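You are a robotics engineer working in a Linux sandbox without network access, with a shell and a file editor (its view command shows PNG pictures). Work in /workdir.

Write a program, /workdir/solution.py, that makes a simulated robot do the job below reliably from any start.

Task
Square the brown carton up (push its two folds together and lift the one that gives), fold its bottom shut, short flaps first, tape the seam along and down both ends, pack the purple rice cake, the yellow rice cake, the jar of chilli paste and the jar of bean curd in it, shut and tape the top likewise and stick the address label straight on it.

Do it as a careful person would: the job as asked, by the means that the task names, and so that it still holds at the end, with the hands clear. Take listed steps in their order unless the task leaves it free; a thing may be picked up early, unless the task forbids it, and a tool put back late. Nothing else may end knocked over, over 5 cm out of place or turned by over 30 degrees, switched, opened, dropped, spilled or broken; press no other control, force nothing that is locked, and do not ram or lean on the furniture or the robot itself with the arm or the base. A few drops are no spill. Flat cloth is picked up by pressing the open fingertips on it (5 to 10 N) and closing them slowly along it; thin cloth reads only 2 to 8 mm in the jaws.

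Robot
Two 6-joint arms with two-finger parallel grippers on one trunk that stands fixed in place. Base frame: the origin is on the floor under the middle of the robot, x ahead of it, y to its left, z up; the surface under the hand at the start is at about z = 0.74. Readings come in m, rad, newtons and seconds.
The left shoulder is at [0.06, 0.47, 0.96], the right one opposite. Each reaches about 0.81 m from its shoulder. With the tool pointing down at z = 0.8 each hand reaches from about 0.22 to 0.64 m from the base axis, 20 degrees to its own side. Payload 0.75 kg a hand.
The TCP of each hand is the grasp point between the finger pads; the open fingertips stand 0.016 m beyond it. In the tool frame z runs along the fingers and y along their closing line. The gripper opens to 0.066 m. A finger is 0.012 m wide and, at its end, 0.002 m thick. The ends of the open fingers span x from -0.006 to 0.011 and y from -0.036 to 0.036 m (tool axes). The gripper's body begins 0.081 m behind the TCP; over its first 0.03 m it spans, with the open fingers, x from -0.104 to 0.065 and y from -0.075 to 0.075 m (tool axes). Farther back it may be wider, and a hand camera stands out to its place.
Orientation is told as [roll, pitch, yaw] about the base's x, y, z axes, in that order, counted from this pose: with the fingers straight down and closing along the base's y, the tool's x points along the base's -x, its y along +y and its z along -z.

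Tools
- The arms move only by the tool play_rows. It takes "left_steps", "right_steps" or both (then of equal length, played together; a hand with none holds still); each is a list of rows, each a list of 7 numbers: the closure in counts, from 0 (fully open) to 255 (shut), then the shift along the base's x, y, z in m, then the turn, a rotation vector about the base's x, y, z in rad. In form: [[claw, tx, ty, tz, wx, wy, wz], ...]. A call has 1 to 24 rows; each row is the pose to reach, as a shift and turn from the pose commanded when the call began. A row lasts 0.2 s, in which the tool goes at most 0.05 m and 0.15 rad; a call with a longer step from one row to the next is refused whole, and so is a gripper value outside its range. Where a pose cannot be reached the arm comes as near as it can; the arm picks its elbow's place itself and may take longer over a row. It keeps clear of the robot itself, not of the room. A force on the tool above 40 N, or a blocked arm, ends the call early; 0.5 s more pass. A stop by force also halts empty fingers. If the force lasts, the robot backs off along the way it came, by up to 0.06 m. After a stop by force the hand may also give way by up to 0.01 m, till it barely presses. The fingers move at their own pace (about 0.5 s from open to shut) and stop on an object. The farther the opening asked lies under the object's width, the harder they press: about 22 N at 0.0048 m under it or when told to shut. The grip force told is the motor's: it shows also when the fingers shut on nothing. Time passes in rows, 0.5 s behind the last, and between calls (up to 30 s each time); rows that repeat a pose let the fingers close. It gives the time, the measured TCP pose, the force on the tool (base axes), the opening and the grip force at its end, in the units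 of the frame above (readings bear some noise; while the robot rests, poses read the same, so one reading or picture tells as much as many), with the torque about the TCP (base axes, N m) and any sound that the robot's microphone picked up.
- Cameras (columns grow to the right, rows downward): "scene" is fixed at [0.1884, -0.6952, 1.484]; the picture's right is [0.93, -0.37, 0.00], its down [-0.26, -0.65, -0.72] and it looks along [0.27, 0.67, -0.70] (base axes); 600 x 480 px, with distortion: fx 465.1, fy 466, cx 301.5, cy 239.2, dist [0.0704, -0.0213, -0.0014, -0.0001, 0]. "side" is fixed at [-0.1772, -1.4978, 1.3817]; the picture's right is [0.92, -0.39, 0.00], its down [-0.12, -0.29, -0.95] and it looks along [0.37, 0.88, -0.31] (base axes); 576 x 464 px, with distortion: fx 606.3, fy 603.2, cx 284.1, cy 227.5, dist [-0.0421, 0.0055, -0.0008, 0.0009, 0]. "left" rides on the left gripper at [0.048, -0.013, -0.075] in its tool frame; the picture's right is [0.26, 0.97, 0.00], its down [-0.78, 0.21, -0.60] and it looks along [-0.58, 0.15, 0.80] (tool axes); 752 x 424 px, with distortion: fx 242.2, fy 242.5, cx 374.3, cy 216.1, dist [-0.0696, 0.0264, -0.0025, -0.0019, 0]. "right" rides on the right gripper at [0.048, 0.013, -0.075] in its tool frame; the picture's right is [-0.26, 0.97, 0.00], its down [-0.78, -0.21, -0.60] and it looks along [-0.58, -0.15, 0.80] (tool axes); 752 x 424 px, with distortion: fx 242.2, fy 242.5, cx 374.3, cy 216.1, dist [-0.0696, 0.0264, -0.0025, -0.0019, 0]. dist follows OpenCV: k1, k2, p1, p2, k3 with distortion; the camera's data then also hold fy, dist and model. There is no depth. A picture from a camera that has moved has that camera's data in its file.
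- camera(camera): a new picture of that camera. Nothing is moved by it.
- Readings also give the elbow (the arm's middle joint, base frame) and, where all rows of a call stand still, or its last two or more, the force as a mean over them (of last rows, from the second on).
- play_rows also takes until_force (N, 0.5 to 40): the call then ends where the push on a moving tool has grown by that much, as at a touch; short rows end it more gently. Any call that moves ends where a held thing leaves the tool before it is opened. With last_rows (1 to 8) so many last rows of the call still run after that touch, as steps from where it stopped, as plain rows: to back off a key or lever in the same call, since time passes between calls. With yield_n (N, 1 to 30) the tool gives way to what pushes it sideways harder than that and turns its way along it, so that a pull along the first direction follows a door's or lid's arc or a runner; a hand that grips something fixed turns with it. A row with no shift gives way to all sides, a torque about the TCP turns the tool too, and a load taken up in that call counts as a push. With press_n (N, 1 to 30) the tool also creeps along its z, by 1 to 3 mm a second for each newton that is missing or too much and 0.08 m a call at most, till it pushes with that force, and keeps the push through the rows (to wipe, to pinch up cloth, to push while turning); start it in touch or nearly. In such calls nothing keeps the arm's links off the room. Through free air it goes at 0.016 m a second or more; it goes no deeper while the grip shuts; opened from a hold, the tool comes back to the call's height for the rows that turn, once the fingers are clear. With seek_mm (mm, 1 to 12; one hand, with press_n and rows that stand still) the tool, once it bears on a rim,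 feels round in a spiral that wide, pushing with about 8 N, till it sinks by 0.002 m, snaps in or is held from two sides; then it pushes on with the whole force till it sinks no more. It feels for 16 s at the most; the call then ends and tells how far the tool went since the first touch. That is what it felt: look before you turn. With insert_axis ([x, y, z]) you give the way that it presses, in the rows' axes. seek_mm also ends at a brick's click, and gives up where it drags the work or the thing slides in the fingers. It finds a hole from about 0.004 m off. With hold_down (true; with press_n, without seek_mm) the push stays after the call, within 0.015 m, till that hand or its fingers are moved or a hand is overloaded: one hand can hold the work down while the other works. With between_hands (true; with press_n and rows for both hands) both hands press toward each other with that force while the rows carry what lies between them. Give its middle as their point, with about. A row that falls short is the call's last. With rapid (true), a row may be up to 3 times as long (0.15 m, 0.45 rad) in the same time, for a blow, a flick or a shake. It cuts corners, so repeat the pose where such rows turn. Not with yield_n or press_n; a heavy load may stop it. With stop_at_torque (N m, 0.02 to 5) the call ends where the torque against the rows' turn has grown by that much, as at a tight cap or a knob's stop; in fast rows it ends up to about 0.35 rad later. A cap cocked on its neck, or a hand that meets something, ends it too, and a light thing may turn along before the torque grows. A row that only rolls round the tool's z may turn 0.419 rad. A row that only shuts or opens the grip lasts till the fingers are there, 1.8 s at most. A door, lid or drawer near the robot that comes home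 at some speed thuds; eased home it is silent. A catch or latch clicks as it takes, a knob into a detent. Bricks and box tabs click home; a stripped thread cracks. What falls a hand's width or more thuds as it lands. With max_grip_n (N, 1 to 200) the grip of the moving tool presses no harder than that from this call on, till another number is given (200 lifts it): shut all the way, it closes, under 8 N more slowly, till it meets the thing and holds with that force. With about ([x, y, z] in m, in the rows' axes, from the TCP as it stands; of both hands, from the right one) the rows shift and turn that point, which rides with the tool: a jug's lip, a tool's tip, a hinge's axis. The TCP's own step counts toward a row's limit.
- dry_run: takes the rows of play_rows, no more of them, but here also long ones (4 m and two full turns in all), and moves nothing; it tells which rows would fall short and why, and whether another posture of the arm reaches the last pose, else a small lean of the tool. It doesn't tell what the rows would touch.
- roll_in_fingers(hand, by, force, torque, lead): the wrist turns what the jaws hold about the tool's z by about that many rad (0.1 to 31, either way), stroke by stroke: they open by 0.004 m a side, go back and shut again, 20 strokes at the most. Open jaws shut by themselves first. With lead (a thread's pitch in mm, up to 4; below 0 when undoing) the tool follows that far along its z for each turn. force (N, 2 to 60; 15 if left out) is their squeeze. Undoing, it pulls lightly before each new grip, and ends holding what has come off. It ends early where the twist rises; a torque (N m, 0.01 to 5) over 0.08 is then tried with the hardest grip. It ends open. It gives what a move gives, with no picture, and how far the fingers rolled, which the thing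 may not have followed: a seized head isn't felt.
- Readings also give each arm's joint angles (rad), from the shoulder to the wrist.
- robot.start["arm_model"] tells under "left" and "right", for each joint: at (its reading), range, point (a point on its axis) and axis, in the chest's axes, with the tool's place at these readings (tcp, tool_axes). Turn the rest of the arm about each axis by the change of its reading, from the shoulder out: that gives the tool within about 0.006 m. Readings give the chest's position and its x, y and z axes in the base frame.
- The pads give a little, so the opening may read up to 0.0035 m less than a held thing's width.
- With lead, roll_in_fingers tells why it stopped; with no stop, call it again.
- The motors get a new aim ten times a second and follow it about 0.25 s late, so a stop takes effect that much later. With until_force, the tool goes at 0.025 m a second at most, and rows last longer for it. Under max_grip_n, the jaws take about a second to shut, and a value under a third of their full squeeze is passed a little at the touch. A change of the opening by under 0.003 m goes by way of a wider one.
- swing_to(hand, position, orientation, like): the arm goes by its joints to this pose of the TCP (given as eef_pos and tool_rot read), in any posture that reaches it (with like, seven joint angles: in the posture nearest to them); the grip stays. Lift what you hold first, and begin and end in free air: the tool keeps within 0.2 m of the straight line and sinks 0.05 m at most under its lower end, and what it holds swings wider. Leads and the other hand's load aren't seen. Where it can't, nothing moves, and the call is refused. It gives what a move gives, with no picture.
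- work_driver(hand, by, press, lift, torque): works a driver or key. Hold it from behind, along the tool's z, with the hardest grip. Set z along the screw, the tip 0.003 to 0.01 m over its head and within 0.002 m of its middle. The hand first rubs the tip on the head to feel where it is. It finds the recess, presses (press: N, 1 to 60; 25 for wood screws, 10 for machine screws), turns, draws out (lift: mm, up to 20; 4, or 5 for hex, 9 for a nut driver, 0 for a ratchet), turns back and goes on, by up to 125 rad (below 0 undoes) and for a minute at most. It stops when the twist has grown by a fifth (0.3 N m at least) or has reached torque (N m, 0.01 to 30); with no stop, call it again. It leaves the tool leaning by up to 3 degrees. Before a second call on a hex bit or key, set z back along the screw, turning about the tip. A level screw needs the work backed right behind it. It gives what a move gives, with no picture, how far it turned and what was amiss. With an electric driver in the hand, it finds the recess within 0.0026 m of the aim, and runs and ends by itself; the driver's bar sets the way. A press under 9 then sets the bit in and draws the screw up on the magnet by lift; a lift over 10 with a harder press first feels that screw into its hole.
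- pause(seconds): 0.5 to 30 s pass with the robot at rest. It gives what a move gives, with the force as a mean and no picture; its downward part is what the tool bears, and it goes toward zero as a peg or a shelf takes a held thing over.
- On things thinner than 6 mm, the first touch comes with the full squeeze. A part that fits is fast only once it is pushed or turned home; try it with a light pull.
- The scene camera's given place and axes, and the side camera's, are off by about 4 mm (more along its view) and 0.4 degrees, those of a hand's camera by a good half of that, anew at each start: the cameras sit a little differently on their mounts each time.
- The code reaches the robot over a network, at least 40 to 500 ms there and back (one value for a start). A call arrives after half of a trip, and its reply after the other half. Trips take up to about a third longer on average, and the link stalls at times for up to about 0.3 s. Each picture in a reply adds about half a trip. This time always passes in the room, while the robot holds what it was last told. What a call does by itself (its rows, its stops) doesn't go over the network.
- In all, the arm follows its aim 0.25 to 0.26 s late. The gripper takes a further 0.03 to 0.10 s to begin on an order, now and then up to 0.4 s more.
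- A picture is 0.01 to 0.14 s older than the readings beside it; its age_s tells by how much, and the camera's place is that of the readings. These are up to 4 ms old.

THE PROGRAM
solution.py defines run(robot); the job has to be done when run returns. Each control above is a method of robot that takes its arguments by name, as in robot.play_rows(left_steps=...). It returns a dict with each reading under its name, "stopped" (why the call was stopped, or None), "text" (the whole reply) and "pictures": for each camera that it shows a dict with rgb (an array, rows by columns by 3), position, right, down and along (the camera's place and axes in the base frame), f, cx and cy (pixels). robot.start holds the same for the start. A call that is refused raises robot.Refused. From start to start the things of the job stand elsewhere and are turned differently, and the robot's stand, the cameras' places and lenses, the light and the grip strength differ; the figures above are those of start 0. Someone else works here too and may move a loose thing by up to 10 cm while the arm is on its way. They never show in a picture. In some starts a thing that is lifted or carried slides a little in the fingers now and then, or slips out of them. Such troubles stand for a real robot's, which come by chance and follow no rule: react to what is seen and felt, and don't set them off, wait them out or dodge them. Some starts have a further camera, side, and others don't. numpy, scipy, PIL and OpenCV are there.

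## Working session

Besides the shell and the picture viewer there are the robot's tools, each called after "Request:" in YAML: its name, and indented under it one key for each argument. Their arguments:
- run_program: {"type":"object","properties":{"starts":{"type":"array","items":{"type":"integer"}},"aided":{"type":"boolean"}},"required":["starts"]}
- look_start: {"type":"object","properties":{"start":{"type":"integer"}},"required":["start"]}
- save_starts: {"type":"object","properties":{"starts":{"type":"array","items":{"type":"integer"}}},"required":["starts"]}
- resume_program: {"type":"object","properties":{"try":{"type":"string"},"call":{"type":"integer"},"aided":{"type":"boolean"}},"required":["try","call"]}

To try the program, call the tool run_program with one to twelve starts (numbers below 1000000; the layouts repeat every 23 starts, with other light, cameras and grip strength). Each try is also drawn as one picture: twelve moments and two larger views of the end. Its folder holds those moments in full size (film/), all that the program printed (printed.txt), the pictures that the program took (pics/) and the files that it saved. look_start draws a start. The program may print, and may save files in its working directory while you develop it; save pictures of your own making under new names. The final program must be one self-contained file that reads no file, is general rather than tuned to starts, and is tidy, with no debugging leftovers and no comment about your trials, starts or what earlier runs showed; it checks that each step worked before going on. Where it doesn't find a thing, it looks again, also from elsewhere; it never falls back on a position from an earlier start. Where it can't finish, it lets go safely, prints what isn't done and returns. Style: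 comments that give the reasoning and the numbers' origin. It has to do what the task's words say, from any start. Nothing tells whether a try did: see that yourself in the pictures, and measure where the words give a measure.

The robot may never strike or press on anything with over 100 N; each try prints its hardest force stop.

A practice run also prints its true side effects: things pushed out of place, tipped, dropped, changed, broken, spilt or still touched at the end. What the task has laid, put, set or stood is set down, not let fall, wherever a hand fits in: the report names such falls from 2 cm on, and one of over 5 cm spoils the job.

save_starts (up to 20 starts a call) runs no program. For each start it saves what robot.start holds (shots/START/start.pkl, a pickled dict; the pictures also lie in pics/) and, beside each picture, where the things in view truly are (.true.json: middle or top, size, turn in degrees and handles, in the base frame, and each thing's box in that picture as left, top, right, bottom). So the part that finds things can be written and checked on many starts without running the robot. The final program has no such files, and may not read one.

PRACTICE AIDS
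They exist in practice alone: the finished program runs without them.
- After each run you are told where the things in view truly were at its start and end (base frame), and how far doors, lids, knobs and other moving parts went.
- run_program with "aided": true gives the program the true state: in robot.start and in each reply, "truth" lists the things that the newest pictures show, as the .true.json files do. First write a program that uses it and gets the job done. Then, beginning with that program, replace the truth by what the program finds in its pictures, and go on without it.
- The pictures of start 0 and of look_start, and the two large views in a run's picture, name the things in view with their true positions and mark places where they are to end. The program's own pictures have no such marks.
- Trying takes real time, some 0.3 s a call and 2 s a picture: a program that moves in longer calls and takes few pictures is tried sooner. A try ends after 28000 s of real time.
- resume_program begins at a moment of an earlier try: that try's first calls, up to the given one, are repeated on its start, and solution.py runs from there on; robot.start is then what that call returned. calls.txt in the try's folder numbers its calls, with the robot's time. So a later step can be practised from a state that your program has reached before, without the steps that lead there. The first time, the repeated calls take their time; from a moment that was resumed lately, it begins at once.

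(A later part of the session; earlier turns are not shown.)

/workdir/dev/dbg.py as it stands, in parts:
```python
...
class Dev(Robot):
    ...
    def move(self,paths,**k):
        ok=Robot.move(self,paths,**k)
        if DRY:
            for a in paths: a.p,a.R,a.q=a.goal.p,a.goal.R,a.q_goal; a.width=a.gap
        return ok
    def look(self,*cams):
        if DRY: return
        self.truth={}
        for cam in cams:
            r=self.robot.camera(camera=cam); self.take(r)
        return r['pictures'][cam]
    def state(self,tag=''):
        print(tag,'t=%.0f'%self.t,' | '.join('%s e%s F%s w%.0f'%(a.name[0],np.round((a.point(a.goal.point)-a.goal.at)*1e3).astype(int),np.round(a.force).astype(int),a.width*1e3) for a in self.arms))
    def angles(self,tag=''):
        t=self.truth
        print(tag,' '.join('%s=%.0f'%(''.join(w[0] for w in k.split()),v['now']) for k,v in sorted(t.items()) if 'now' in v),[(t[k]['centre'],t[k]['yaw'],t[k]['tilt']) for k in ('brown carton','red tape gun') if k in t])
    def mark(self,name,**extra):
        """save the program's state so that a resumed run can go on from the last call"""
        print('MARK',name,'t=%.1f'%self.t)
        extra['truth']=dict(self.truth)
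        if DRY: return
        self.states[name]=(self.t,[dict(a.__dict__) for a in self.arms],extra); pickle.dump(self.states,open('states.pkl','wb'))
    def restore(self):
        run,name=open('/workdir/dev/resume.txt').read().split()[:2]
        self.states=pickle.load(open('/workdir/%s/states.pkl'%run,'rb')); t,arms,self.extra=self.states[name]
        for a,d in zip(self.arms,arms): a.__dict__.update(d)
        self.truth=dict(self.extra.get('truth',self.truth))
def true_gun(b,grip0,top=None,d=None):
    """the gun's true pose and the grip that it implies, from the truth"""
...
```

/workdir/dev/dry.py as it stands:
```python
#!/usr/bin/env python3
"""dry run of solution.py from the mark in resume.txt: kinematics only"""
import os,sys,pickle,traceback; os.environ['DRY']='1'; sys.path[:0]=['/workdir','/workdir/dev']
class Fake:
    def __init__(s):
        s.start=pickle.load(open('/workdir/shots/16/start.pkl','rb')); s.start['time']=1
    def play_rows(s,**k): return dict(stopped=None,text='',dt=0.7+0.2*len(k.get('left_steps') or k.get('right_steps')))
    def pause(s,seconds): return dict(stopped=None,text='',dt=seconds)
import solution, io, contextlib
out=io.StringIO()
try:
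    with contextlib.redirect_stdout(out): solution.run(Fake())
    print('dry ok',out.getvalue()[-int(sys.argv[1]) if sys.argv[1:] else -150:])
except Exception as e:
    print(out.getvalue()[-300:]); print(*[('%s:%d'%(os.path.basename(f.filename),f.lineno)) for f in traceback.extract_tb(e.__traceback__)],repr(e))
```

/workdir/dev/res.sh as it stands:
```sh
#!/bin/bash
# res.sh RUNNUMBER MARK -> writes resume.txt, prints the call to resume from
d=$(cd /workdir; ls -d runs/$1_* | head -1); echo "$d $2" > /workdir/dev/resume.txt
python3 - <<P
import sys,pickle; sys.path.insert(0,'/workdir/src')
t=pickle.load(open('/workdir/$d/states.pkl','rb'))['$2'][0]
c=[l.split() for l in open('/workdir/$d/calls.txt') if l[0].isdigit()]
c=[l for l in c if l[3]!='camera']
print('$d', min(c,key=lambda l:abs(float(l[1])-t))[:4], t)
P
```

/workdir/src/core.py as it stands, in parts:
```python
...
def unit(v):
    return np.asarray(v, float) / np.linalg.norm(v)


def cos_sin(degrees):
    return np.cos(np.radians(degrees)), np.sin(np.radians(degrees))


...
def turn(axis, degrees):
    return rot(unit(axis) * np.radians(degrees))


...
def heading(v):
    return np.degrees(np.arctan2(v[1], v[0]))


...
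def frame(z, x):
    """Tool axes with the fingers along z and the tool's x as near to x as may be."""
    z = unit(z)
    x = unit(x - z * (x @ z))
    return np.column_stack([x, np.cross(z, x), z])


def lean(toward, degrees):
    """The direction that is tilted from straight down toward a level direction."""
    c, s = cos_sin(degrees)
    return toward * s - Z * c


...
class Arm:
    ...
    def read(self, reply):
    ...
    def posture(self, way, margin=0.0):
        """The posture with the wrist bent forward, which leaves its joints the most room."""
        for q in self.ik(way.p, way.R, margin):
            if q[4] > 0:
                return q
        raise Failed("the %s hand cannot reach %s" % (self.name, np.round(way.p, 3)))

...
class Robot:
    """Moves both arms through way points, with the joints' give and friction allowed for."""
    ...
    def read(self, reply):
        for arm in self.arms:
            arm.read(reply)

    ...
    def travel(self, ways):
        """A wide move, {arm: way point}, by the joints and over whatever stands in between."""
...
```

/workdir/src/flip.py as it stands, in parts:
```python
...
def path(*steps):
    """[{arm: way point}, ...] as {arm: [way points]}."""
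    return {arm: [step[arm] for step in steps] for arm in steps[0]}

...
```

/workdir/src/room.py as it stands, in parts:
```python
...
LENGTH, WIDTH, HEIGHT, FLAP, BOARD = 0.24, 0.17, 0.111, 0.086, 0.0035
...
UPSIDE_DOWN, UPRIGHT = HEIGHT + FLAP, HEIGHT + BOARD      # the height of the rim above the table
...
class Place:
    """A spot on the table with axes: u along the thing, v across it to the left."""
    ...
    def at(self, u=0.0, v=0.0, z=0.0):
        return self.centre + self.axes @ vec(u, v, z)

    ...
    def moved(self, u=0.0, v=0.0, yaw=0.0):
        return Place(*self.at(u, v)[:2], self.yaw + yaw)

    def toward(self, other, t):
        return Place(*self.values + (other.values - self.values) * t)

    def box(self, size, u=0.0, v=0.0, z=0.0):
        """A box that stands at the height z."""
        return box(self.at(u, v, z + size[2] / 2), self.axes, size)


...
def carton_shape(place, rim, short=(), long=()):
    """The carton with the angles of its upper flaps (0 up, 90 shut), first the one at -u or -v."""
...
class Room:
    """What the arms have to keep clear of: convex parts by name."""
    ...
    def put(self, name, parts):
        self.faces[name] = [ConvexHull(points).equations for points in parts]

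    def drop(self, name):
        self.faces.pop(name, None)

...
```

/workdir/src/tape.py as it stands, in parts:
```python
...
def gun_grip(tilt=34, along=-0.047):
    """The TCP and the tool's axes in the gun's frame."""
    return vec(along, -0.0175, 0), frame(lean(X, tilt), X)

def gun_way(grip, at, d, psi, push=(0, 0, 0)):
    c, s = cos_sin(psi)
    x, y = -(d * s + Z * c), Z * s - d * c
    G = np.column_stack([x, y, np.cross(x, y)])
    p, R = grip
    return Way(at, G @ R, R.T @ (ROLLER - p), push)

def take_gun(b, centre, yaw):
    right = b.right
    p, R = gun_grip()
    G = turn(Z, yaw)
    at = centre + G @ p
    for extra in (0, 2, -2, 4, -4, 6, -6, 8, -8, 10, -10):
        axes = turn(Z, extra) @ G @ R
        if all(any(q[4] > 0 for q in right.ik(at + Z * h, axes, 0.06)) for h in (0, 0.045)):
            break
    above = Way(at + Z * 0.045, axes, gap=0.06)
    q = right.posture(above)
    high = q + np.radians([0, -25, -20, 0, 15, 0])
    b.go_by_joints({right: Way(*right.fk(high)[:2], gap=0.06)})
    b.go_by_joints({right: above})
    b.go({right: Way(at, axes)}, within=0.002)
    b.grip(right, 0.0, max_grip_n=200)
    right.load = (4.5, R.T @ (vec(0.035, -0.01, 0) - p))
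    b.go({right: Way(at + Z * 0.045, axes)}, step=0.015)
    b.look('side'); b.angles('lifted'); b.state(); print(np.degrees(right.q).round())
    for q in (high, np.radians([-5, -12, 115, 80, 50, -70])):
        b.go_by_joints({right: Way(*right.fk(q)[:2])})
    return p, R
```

Request:
resume_program:
  try: "053_start16"
  call: 192
  aided: true

```text
start 16: the program ran to its end; ended at 461 s after 107 calls; force stops 0; side effects: none; picture: runs/056_start16/film.png
truly, at the start (base frame, m): brown carton middle [0.41, -0.015, 0.742], turned -90.0 degrees; purple rice cake middle [0.335, 0.185, 0.758], turned -87.0 degrees; brown carton inside top [0.36, -0.015, 0.828], turned -90.0 degrees; yellow rice cake middle [0.302, 0.298, 0.758], turned -35.0 degrees; jar of chilli paste middle [0.42, 0.278, 0.769], turned 174.0 degrees; jar of bean curd middle [0.616, 0.156, 0.769], turned 180.0 degrees; address label middle [0.515, 0.285, 0.815], turned -90.0 degrees; brown carton left bottom flap middle [0.315, 0.02, 0.749], turned to 0.0 degrees (shut 90.0, open 0.0); brown carton front bottom flap middle [0.311, -0.015, 0.742], turned to 0.0 degrees (shut 90.0, open 0.0); brown carton left wall middle [0.41, 0.02, 0.749], turned to 2.0 degrees (shut 90.0, open 0.0); brown carton back bottom flap middle [0.311, -0.185, 0.752], turned to 0.0 degrees (shut 90.0, open 0.0); brown carton back wall middle [0.41, -0.185, 0.752], turned to 178.0 degrees (shut 90.0, open 0.0); brown carton left top flap middle [0.505, 0.02, 0.749], turned to 0.0 degrees (shut 90.0, open 0.0); brown carton front top flap middle [0.509, -0.015, 0.742], turned to 0.0 degrees (shut 90.0, open 0.0); brown carton right bottom flap middle [0.315, -0.22, 0.745], turned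 to -0.0 degrees (shut 90.0, open 0.0); brown carton right wall middle [0.41, -0.22, 0.745], turned to 2.0 degrees (shut 90.0, open 0.0)
truly, at the end (base frame, m): brown carton middle [0.351, -0.097, 0.797], turned 147.0 degrees; purple rice cake middle [0.409, 0.009, 0.765], turned 58.0 degrees; brown carton inside top [0.398, -0.024, 0.748], turned 147.0 degrees; yellow rice cake middle [0.373, -0.057, 0.765], turned 61.0 degrees; jar of chilli paste middle [0.444, -0.109, 0.776], turned 150.0 degrees; jar of bean curd middle [0.482, -0.039, 0.776], turned 173.0 degrees; address label middle [0.515, 0.285, 0.815], turned -90.0 degrees; brown carton right top flap middle [0.293, 0.043, 0.892], turned to 0.0 degrees (shut 90.0, open 0.0); brown carton back top flap middle [0.45, 0.067, 0.892], turned to -24.4 degrees (shut 90.0, open 0.0); red tape gun middle [0.438, -0.414, 0.769], turned 10.0 degrees; brown carton right wall middle [0.293, 0.043, 0.797], turned to 87.7 degrees (shut 90.0, open 0.0); brown carton front top flap middle [0.341, -0.113, 0.892], turned to -26.1 degrees (shut 90.0, open 0.0); brown carton back wall middle [0.44, 0.052, 0.797], turned to 92.3 degrees (shut 90.0, open 0.0); label feeder middle [0.541, 0.285, 0.777], turned -90.0 degrees; brown carton right bottom flap middle [0.33, 0.021, 0.746], turned to 89.8 degrees (shut 90.0, open 0.0); brown carton back bottom flap middle [0.416, 0.016, 0.742], turned to 90.1 degrees (shut 90.0, open 0.0)
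truly, parts that move: brown carton left bottom flap turns from 90 (shut) to 0 (open) degrees: 0 at the start, 0 to 89.9 on the way, 89.8 at the end; brown carton front bottom flap turns from 90 (shut) to 0 (open) degrees: 0 at the start, 0 to 90.2 on the way, 90.1 at the end; brown carton left wall turns from 90 (shut) to 0 (open) degrees: 2 at the start, 2 to 87.7 on the way, 87.7 at the end; brown carton back bottom flap turns from 90 (shut) to 0 (open) degrees: 0 at the start, 0 to 90.2 on the way, 90.1 at the end; brown carton back wall turns from 90 (shut) to 0 (open) degrees: 178 at the start, 92.2 to 178 on the way, 92.3 at the end; brown carton left top flap turns from 90 (shut) to 0 (open) degrees: 0 at the start, 0 to 0 on the way, 0 at the end; brown carton front top flap turns from 90 (shut) to 0 (open) degrees: 0 at the start, -53.2 to 0 on the way, -26.1 at the end; brown carton right bottom flap turns from 90 (shut) to 0 (open) degrees: -0 at the start, -0 to 89.9 on the way, 89.8 at the end
 t=360 l e[ 0  0 -1] F[-3  0  0] w66 | r e[-2  2  0] F[2 2 0] w0
[ 0.001  0.001 -0.006  0.     0.005  0.   ]
   ! 361.6  [array([ 28.,  18., 130.,  27.,   2., -28.]), array([ 17., -21., 117.,  -0.,  84.,  17.])]
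at t=362 l e[0 0 0] F[1 0 1] w66 | r e[-2  2  0] F[ 1  1 -1] w0
jar of chilli paste t=363 l e[ 0 -1  0] F[1 0 1] w51 | r e[-2  2  0] F[1 0 0] w0
down bbf=90 btf=-24 bw=92 ftf=-26 lbf=90 ltf=0 lw=88 rbf=90 rtf=0 rw=88 [([0.353, -0.11, 0.797], 150.0, 90)]
 t=375 l e[ 1 -6 11] F[-5  7  6] w51 | r e[-3  2  0] F[ 1  0 -1] w0
[('jar of ch', array([ 0.073, -0.03 ,  0.036]), 0)]
jar of bean curd clear 0.011
pre t=385 l e[-1  1 -1] F[-4  3  1] w66 | r e[-3  2  0] F[ 0  0 -1] w0
[ 0.002  0.004 -0.006  0.006  0.006 -0.005]
at t=386 l e[0 0 1] F[1 0 2] w66 | r e[-3  1  0] F[0 0 0] w0
jar of bean curd t=388 l e[ 0 -1  0] F[-2  1  5] w51 | r e[-3  1  0] F[1 0 1] w0
down bbf=90 btf=-26 bw=92 fbf=90 ftf=-26 lbf=90 ltf=0 lw=88 rbf=90 rw=88 [([0.35, -0.103, 0.797], 148.0, 90)]
 t=399 l e[-2 -5  6] F[-5  5  3] w51 | r e[-3  1  0] F[0 0 0] w0
[('jar of be', array([0.066, 0.037, 0.036]), 0)]
yellow rice cake clear 0.019
pre t=411 l e[-1  1 -2] F[-1 -1  1] w66 | r e[-3  1  0] F[0 0 1] w0
[0. 0. 0. 0. 0. 0.]
at t=412 l e[-1  1  0] F[1 0 0] w66 | r e[-3  1  0] F[0 0 0] w0
yellow rice cake t=413 l e[-1  1 -1] F[0 1 8] w49 | r e[-3  1  0] F[0 0 0] w0
down bbf=90 btf=-24 bw=92 ftf=-26 lbf=90 ltf=0 lw=88 rbf=90 rtf=0 rw=88 [([0.351, -0.099, 0.797], 148.0, 90)]
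 t=428 l e[-2  0  2] F[-2  5 -1] w49 | r e[-3  1  0] F[0 0 0] w0
[('yellow ri', array([-0.002, -0.03 ,  0.025]), 0)]
purple rice cake clear 0.020
pre t=439 l e[2 0 0] F[ 0 -1 -1] w66 | r e[-3  1  0] F[ 0 -1  0] w0
[ 0.001 -0.004 -0.007  0.     0.01   0.   ]
at t=440 l e[-2  2 -1] F[0 0 1] w66 | r e[-3  1  0] F[0 0 0] w0
purple rice cake t=441 l e[-3  1 -2] F[0 0 3] w50 | r e[-3  1  0] F[0 0 1] w0
down bbf=90 btf=-24 bw=92 fbf=90 lbf=90 lw=88 rbf=90 rtf=0 rw=88 [([0.351, -0.098, 0.797], 147.0, 90)]
 t=454 l e[-3 -2  2] F[-3  5 -1] w50 | r e[-3  1  0] F[0 0 1] w0
[('purple ri', array([-0.004,  0.035,  0.025]), 0)]
[('purple ri', array([-0.005,  0.034,  0.025]), 0), ('yellow ri', array([-0.001, -0.041,  0.025]), 0), ('jar of ch', array([ 0.087, -0.048,  0.036]), 0), ('jar of be', array([0.082, 0.032, 0.036]), 0)]
packed bbf=90 btf=-24 bw=92 ftf=-26 rbf=90 rtf=0 rw=88 [([0.351, -0.097, 0.797], 147.0, 90), ([0.438, -0.414, 0.769], 10.0, 0)]
 t=461 l e[1 0 0] F[ 3 -2  1] w66 | r e[-3  1  0] F[-1  0  0] w0
MARK packed t=460.6
```

```bash
cd /workdir
cat > solution.py <<'E'
import sys; sys.path.insert(0,'/workdir/dev')
from dbg import *
from over import *
def carton(b):
    t=b.truth; c=t['brown carton']; u=turn(Z,c['yaw'])@X; u=u*np.sign(u[0]); v=turn(Z,92)@u
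    return Place(*(vec(*c['centre'])+v*0.087)[:2],heading(u)+1)
def run(robot):
    b=Dev(robot); L,Rr=b.arms; room=b.room; P=b.extra['P']
    def rep(tag): b.look('side'); b.angles(tag); b.state()
    room.put('feeder',[Place(0.541,0.285,0).box((0.12,0.11,0.075))]); room.put('gun',[Place(0.43,-0.42,10).box((0.31,0.125,0.058))])
    room.put('carton',carton_shape(P,UPRIGHT,(0,0),(-30,-30)))
    def clamp(P,F=0,out=0,up=0):
        v=P.v; at=P.at(z=0.07+up)
        return {L:Way(at+v*(0.092+out),frame(lean(-v,55),-Z),(0.002,0,0.016),-v*F,0.066),Rr:Way(at-v*(0.087+out),frame(lean(turn(Z,20)@v,60),Z),(0.008,0,0.016),v*F,0.0)}
    G=Place(0.415,-0.04,-35)
    b.travel(clamp(P,0,0.05,0.01)); b.go(clamp(P,0,0.012)); b.move(clamp(P,9),step=0.005); b.move(path(*[clamp(P.toward(G,t),9) for t in (0.5,1)]),step=0.01); b.go(clamp(G,0,0.05,0.01)); rep('shifted')
    P=carton(b); u,v=P.u,P.v; print(P.values); room.put('carton',carton_shape(P,UPRIGHT,(0,0),(-30,-30)))
    def fw(hinge,i,ang,r,F,R,point,gap):
        c,s=cos_sin(ang); n=Z*s-i*c
        return Way(hinge+(i*s+Z*c)*r+n*0.003,R,point,-n*F,gap)
    def near(ang,F=0): return fw(P.at(-LENGTH/2,0,UPRIGHT-0.006),u,ang,0.06,F,frame(lean(u,np.interp(ang,[60,150],[32,3])),-u),vec(np.interp(ang,[60,120],[-0.006,0.008]),0,0.016),0.01)
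    def far(ang,F=0): return fw(P.at(LENGTH/2,-0.02,UPRIGHT-0.006),-u,ang,0.062,F,frame(lean(v,15)-u*np.interp(ang,[30,100],[0.4,0.1]),-v),FINGERTIP,0.0)
    def long(a,ang,F=0): i=-v*a.side; return fw(P.at(-0.04,a.side*WIDTH/2,UPRIGHT-0.002),i,ang,0.066,F,frame(lean(i,np.interp(ang,[0,90],[46,34])),Z),(0.008,0,0.016),0.06)
    b.travel({L:near(-20).moved(Z*0.04,gap=0.01),Rr:far(-25).moved(Z*0.04,gap=0)}); b.go({L:near(-20),Rr:far(-25)},within=0.003)
    b.move({L:[near(a,3) for a in range(-5,146,10)]},step=0.02,hold=1); robot.pause(seconds=8); b.look('scene'); b.angles('deep'); b.state()
    b.move({L:[near(a) for a in range(135,59,-15)]},step=0.02); b.look('scene'); b.angles('rest')
    room.put('carton',carton_shape(P,UPRIGHT,(90,0),(-30,-30)))
    b.travel({L:long(L,-48)}); b.move({Rr:[far(a,3) for a in range(-5,106,10)]},step=0.02); rep('far')
    for e in ((-35,-20,-5,10,25),(40,55,70,80)):
        b.move({L:[long(L,a,3.5) for a in e]},step=0.012); b.look('scene'); rep(e[-1])
    b.go({Rr:Rr.goal.moved(Z*0.1-v*0.02,push=Z*0)}); room.put('carton',carton_shape(P,UPRIGHT,(90,90),(-30,80)))
    b.travel({Rr:long(Rr,-48)}); b.move({Rr:[long(Rr,a,3.5) for a in range(-35,86,15)]},step=0.012)
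    b.move({a:long(a,90,6) for a in b.arms}); robot.pause(seconds=5); rep('shut')
    b.go({a:[long(a,k) for k in (70,50,30,10)]+[long(a,0).moved(v*a.side*0.03)] for a in b.arms}); b.look('scene'); rep('free')
    P=carton(b); u,v=P.u,P.v; room.put('carton',carton_shape(P,UPRIGHT,(90,90),(45,45)))
    b.mark('topshut',P=P)
    grip=take_gun(b,vec(0.438,-0.414,0.769),10); grip=gun_grip(52); room.drop('gun')
    top=P.at(z=UPRIGHT+0.001); d=-u
    def W(x,z,psi,Fd=0,Fz=0): return gun_way(grip,top+d*x+Z*z,d,psi,d*Fd-Z*Fz)
    def hold(h,F): return Way(top+d*0.08+Z*(h+0.002),frame(lean(-d,42),-Z),vec(-0.006,0,0.016),-Z*F,gap=0.066)
    b.travel({L:hold(0.08,0),Rr:W(-0.18,-0.02,0).moved(-v*0.12)}); b.look('left'); b.go({L:hold(0.06,0)},within=0.002)
    b.move({L:[hold(0.03,5),hold(0.003,10)]},step=0.01); b.look('left')
    b.go({Rr:W(-0.17,0.03,-10)},within=0.002); b.look('left','right'); rep('near'); grip=true_gun(b,grip,top,d)
    b.go({Rr:W(-0.15,-0.05,-15)},within=0.002); b.look('left'); rep('near'); grip=true_gun(b,grip,top,d)
    b.move({Rr:[W(-0.138,-0.05,-15),W(-0.136,-0.05,-15,6)]},step=0.005,hold=1)
    b.move({Rr:[W(-0.136,0.0,-10,4),W(-0.133,0.015,0,3),W(-0.12,0.02,10,2,2),W(-0.11,0.013,15,2,8),W(-0.08,0.013,20,2,8)]},step=0.01); b.look('left'); rep('on top'); true_gun(b,grip,top,d)
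    def side(h,F,x=-0.02): return Way(top+d*x+v*0.055+Z*(h+0.002),frame(lean(unit(-v-d*0.6),36),Z),vec(0.008,0,0.016),-Z*F,gap=0.066)
    room.put('carton',carton_shape(P,UPRIGHT)); b.go({L:[hold(0.03,0),hold(0.05,0).moved(v*0.15)]})
    b.move({Rr:[W(0.06,0.013,45,1,8)]},step=0.012)
    b.travel({L:side(0.05,0).moved(v*0.05)}); b.go({L:side(0.02,0)}); b.move({L:side(0,10)},step=0.01)
    b.move({Rr:[W(0.12,0.013,52,1,7)]},step=0.012); rep('edge'); true_gun(b,grip,top,d)
    b.move({Rr:[W(0.128,0.008,50,-2,2),W(0.134,-0.005,50,-7,2),W(0.134,-0.048,50,-8,1)]},step=0.006); rep('wall'); true_gun(b,grip,top,d)
    b.move({Rr:[W(0.134,-0.048,32,-7,0),W(0.155,-0.045,30),W(0.165,0.05,30)]},step=0.01); rep('cut')
    b.go({Rr:W(0.1,0.1,25).moved(-v*0.25),L:L.goal.moved(Z*0.08,push=Z*0)})
    b.travel({L:Way(top+d*0.17+Z*0.07,frame(lean(u,5),-u))}); b.look('left')
    p,R=gun_grip(); G=turn(Z,10); at=vec(0.424,-0.427,0.769)+G@p
    above=Way(at+Z*0.09,G@R); q=Rr.posture(Way(at+Z*0.045,G@R))
    b.travel({Rr:Way(*Rr.fk(np.radians([-5,-12,115,80,50,-70]))[:2])})
    b.travel({Rr:Way(*Rr.fk(q+np.radians([0,-25,-20,0,15,0]))[:2])})
    b.travel({Rr:above}); b.move({Rr:Way(at,G@R)},step=0.01); Rr.load=(0,Z*0)
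    b.grip(Rr,0.06); b.go({Rr:Way(at+Z*0.045,G@R)}); b.travel({Rr:Way(*Rr.fk(q+np.radians([0,-25,-20,0,15,0]))[:2])}); b.look('scene'); rep('done')
    b.mark('sealed',P=carton(b))
E
sed -i "s/    b.look('side'); b.angles('lifted'); b.state(); print(np.degrees(right.q).round())//" src/tape.py
dev/res.sh 056 packed; dev/dry.py 9000 | grep  'route\|dry\|Fail' | cut -c1-200
```

```text
runs/056_start16 ['297', '460.6', 's', 'play_rows'] 460.6
   route of right short by 4 mm, t=44
dry.py:12 solution.py:32 dbg.py:25 core.py:239 core.py:208 Failed('the right hand cannot reach [ 0.325 -0.06   0.916]')
```

```bash
cd /workdir; python3 - <<'E'
s=open('solution.py').read()
s=s.replace("frame(lean(i,np.interp(ang,[0,90],[46,34])),Z),(0.008,0,0.016),0.06)","frame(lean(i,40 if a is L else 27),-i),(-0.006,0,0.016),0.06)")
i=s.index("    b.travel({Rr:long(Rr,-48)})"); j=s.index("    P=carton(b); u,v=P.u,P.v; room.put('carton',carton_shape(P,UPRIGHT,(90,90),(45,45)))")
s=s[:i]+"""    def finish(a):
        b.move({a:long(a,90,6)}); robot.pause(seconds=6); b.go({a:[long(a,k) for k in (70,50,30,10)]+[long(a,0).moved(v*a.side*0.07)]})
    finish(L); b.look('scene'); rep('one')
    b.travel({Rr:long(Rr,-48)}); b.move({Rr:[long(Rr,a,3.5) for a in range(-35,86,15)]},step=0.012); finish(Rr); b.look('scene'); rep('free')
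"""+s[j:]
s=s.replace("P.at(LENGTH/2,-0.02,","P.at(LENGTH/2,-0.025,").replace("for e in ((-35,-20,-5,10,25),(40,55,70,80))","for e in ((-35,-20,-5,10,25),(40,55))").replace("(-30,80)","(-30,50)")
open('solution.py','w').write(s)
E
dev/dry.py 9000 | grep  'route\|dry\|Fail' | cut -c1-200
```

```text
dry ok    route of left short by 6 mm, t=1
   route of left short by 23 mm, t=13
   route of right short by 23 mm, t=13
   route of left short by 9 mm, t=29
   route of right short by 4 mm, t=48
```

```bash
cd /workdir; sed -i 's/frame(lean(-v,55),-Z)/frame(lean(-v,58),Z)/; s/b.go(clamp(G,0,0.05,0.01))/b.go(clamp(G,0,0.07,0.01))/; s/clamp(P,0,0.05,0.01)/clamp(P,0,0.07,0.01)/' solution.py; dev/dry.py 9000 | grep  'route\|dry\|Fail' | cut -c1-200
```

```text
dry.py:12 solution.py:16 core.py:278 dbg.py:25 core.py:239 core.py:208 Failed('the left hand cannot reach [0.503 0.086 0.823]')
```

Request:
resume_program:
  try: "056_start16"
  call: 297
  aided: true

```text
start 16: the program crashed; ended at 470 s after 4 calls; force stops 0; side effects: pc carton is still touched; pc carton back is still touched; picture: runs/057_start16/film.png
truly, at the start (base frame, m): brown carton middle [0.41, -0.015, 0.742], turned -90.0 degrees; purple rice cake middle [0.335, 0.185, 0.758], turned -87.0 degrees; brown carton inside top [0.36, -0.015, 0.828], turned -90.0 degrees; yellow rice cake middle [0.302, 0.298, 0.758], turned -35.0 degrees; jar of chilli paste middle [0.42, 0.278, 0.769], turned 174.0 degrees; jar of bean curd middle [0.616, 0.156, 0.769], turned 180.0 degrees; address label middle [0.515, 0.285, 0.815], turned -90.0 degrees; brown carton left bottom flap middle [0.315, 0.02, 0.749], turned to 0.0 degrees (shut 90.0, open 0.0); brown carton front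 bottom flap middle [0.311, -0.015, 0.742], turned to 0.0 degrees (shut 90.0, open 0.0); brown carton left wall middle [0.41, 0.02, 0.749], turned to 2.0 degrees (shut 90.0, open 0.0); brown carton back bottom flap middle [0.311, -0.185, 0.752], turned to 0.0 degrees (shut 90.0, open 0.0); brown carton back wall middle [0.41, -0.185, 0.752], turned to 178.0 degrees (shut 90.0, open 0.0); brown carton left top flap middle [0.505, 0.02, 0.749], turned to 0.0 degrees (shut 90.0, open 0.0); brown carton front top flap middle [0.509, -0.015, 0.742], turned to 0.0 degrees (shut 90.0, open 0.0); brown carton right bottom flap middle [0.315, -0.22, 0.745], turned to -0.0 degrees (shut 90.0, open 0.0); brown carton right wall middle [0.41, -0.22, 0.745], turned to 2.0 degrees (shut 90.0, open 0.0)
truly, at the end (base frame, m): brown carton middle [0.358, -0.103, 0.797], turned 144.0 degrees; purple rice cake middle [0.423, -0.001, 0.765], turned 54.0 degrees; brown carton inside top [0.409, -0.032, 0.748], turned 144.0 degrees; yellow rice cake middle [0.379, -0.065, 0.765], turned 55.0 degrees; jar of chilli paste middle [0.449, -0.117, 0.776], turned 150.0 degrees; jar of bean curd middle [0.492, -0.054, 0.776], turned 171.0 degrees; address label middle [0.515, 0.285, 0.815], turned -90.0 degrees; brown carton back top flap middle [0.464, 0.055, 0.893], turned to -21.9 degrees (shut 90.0, open 0.0); brown carton back wall middle [0.454, 0.042, 0.797], turned to 92.3 degrees (shut 90.0, open 0.0); brown carton front top flap middle [0.346, -0.118, 0.892], turned to -26.8 degrees (shut 90.0, open 0.0); brown carton front bottom flap middle [0.383, -0.068, 0.742], turned to 90.1 degrees (shut 90.0, open 0.0); brown carton back bottom flap middle [0.429, 0.007, 0.742], turned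 to 90.0 degrees (shut 90.0, open 0.0); brown carton left bottom flap middle [0.469, -0.078, 0.745], turned to 89.8 degrees (shut 90.0, open 0.0); brown carton right bottom flap middle [0.343, 0.017, 0.746], turned to 89.8 degrees (shut 90.0, open 0.0); brown carton left top flap middle [0.505, -0.102, 0.892], turned to 0.0 degrees (shut 90.0, open 0.0); brown carton left wall middle [0.505, -0.102, 0.797], turned to 87.7 degrees (shut 90.0, open 0.0)
truly, parts that move: brown carton left bottom flap turns from 90 (shut) to 0 (open) degrees: 0 at the start, 0 to 89.9 on the way, 89.8 at the end; brown carton front bottom flap turns from 90 (shut) to 0 (open) degrees: 0 at the start, 0 to 90.2 on the way, 90.1 at the end; brown carton left wall turns from 90 (shut) to 0 (open) degrees: 2 at the start, 2 to 87.7 on the way, 87.7 at the end; brown carton back bottom flap turns from 90 (shut) to 0 (open) degrees: 0 at the start, 0 to 90.2 on the way, 90 at the end; brown carton back wall turns from 90 (shut) to 0 (open) degrees: 178 at the start, 92.2 to 178 on the way, 92.3 at the end; brown carton left top flap turns from 90 (shut) to 0 (open) degrees: 0 at the start, 0 to 0 on the way, 0 at the end; brown carton front top flap turns from 90 (shut) to 0 (open) degrees: 0 at the start, -53.9 to 0 on the way, -26.8 at the end; brown carton right bottom flap turns from 90 (shut) to 0 (open) degrees: -0 at the start, -0 to 89.9 on the way, 89.8 at the end
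   ! 467.6 stopped in row 3 (left hand): the arm was blocked; the commanded pose is now the measured one [array([25., 54., 62., 60., 77., 63.]), array([ 37.,  30., 128., 127.,  45.,  20.])]
Traceback (most recent call last):
  File "solution.py", line 16, in run
    b.travel(clamp(P,0,0.07,0.01)); b.go(clamp(P,0,0.012)); b.move(clamp(P,9),step=0.005); b.move(path(*[clamp(P.toward(G,t),9) for t in (0.5,1)]),step=0.01); b.go(clamp(G,0,0.07,0.01)); rep('shifted')
                                                                                                                                                               ~~~~^^^^^^^^^^^^^^^^^^^^^^
  File "/workdir/src/core.py", line 278, in go
    if not self.move(paths, **options):
           ~~~~~~~~~^^^^^^^^^^^^^^^^^^
  File "/workdir/dev/dbg.py", line 25, in move
    ok=Robot.move(self,paths,**k)
  File "/workdir/src/core.py", line 239, in move
    plans = {arm: arm.plan(ways[arm][1:] + ways[arm][-1:] * hold) for arm in paths}
                  ~~~~~~~~^^^^^^^^^^^^^^^^^^^^^^^^^^^^^^^^^^^^^^^
  File "/workdir/src/core.py", line 208, in plan
    raise Failed("the %s hand cannot reach %s" % (self.name, np.round(way.p, 3)))
core.Failed: the left hand cannot reach [0.503 0.086 0.823]
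```

```bash
cd /workdir && ls -la . src dev && wc -l src/*.py solution.py
```

```text
.:
total 52
drwxr-xr-x  8 agent agent 4096 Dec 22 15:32 .
drwxr-xr-x 22 root  root  4096 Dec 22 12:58 ..
drwxr-xr-x  3 agent agent 4096 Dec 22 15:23 dev
drwxr-xr-x  2 agent agent 4096 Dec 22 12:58 pics
drwxr-xr-x 58 agent agent 4096 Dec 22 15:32 runs
drwxr-xr-x 28 agent agent 4096 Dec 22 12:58 shots
-rw-r--r--  1 agent agent 5418 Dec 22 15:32 solution.py
drwxr-xr-x  3 agent agent 4096 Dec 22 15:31 src
drwxr-xr-x  3 agent agent 4096 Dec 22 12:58 start0
-rw-r--r--  1 agent agent  676 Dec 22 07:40 summ.py

dev:
total 108
drwxr-xr-x 3 agent agent 4096 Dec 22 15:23 .
drwxr-xr-x 8 agent agent 4096 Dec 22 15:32 ..
drwxr-xr-x 2 agent agent 4096 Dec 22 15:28 __pycache__
-rw-r--r-- 1 agent agent 1121 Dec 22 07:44 cam.py
-rw-r--r-- 1 agent agent 1606 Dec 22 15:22 chroma.py
-rw-r--r-- 1 agent agent 3595 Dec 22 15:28 dbg.py
-rwxr-xr-x 1 agent agent  877 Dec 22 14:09 dry.py
-rw-r--r-- 1 agent agent 1372 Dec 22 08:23 fitarm.py
-rw-r--r-- 1 agent agent 1204 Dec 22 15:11 flip3.py
-rw-r--r-- 1 agent agent  957 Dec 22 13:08 flipik.py
-rw-r--r-- 1 agent agent 1786 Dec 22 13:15 handerr.py
-rw-r--r-- 1 agent agent 2332 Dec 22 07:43 kin.py
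-rwxr-xr-x 1 agent agent  257 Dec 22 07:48 last.sh
-rw-r--r-- 1 agent agent 1730 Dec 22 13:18 layouts.py
-rw-r--r-- 1 agent agent 7532 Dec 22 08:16 lib.py
-rwxr-xr-x 1 agent agent 1114 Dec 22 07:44 m.py
-rw-r--r-- 1 agent agent  577 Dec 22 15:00 orthos.py
-rw-r--r-- 1 agent agent 1067 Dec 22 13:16 overlay.py
-rwxr-xr-x 1 agent agent  110 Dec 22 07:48 pr.sh
-rwxr-xr-x 1 agent agent  467 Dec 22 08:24 res.sh
-rw-r--r-- 1 agent agent   24 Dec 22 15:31 resume.txt
-rw-r--r-- 1 agent agent 2387 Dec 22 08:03 steps.py
-rw-r--r-- 1 agent agent 1477 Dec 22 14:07 stroke.py
-rw-r--r-- 1 agent agent 1003 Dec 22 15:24 t_flat.py
-rw-r--r-- 1 agent agent    0 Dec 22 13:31 tail.py
-rw-r--r-- 1 agent agent  692 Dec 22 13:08 truth.py
-rw-r--r-- 1 agent agent 1934 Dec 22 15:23 vis.py

src:
total 72
drwxr-xr-x 3 agent agent  4096 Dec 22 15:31 .
drwxr-xr-x 8 agent agent  4096 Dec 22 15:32 ..
drwxr-xr-x 2 agent agent  4096 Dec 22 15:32 __pycache__
-rw-r--r-- 1 agent agent 14721 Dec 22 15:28 core.py
-rw-r--r-- 1 agent agent  1167 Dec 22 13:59 flip.py
-rw-r--r-- 1 agent agent  1328 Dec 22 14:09 fold.py
-rw-r--r-- 1 agent agent  1380 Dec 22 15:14 over.py
-rw-r--r-- 1 agent agent   409 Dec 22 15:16 pack.py
-rw-r--r-- 1 agent agent  6072 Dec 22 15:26 room.py
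-rw-r--r-- 1 agent agent  9027 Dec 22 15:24 sight.py
-rw-r--r-- 1 agent agent  3169 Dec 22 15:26 square.py
-rw-r--r-- 1 agent agent  1474 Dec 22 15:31 tape.py
  337 src/core.py
   23 src/flip.py
   25 src/fold.py
   27 src/over.py
    9 src/pack.py
  127 src/room.py
  172 src/sight.py
   59 src/square.py
   38 src/tape.py
   63 solution.py
  880 total
```

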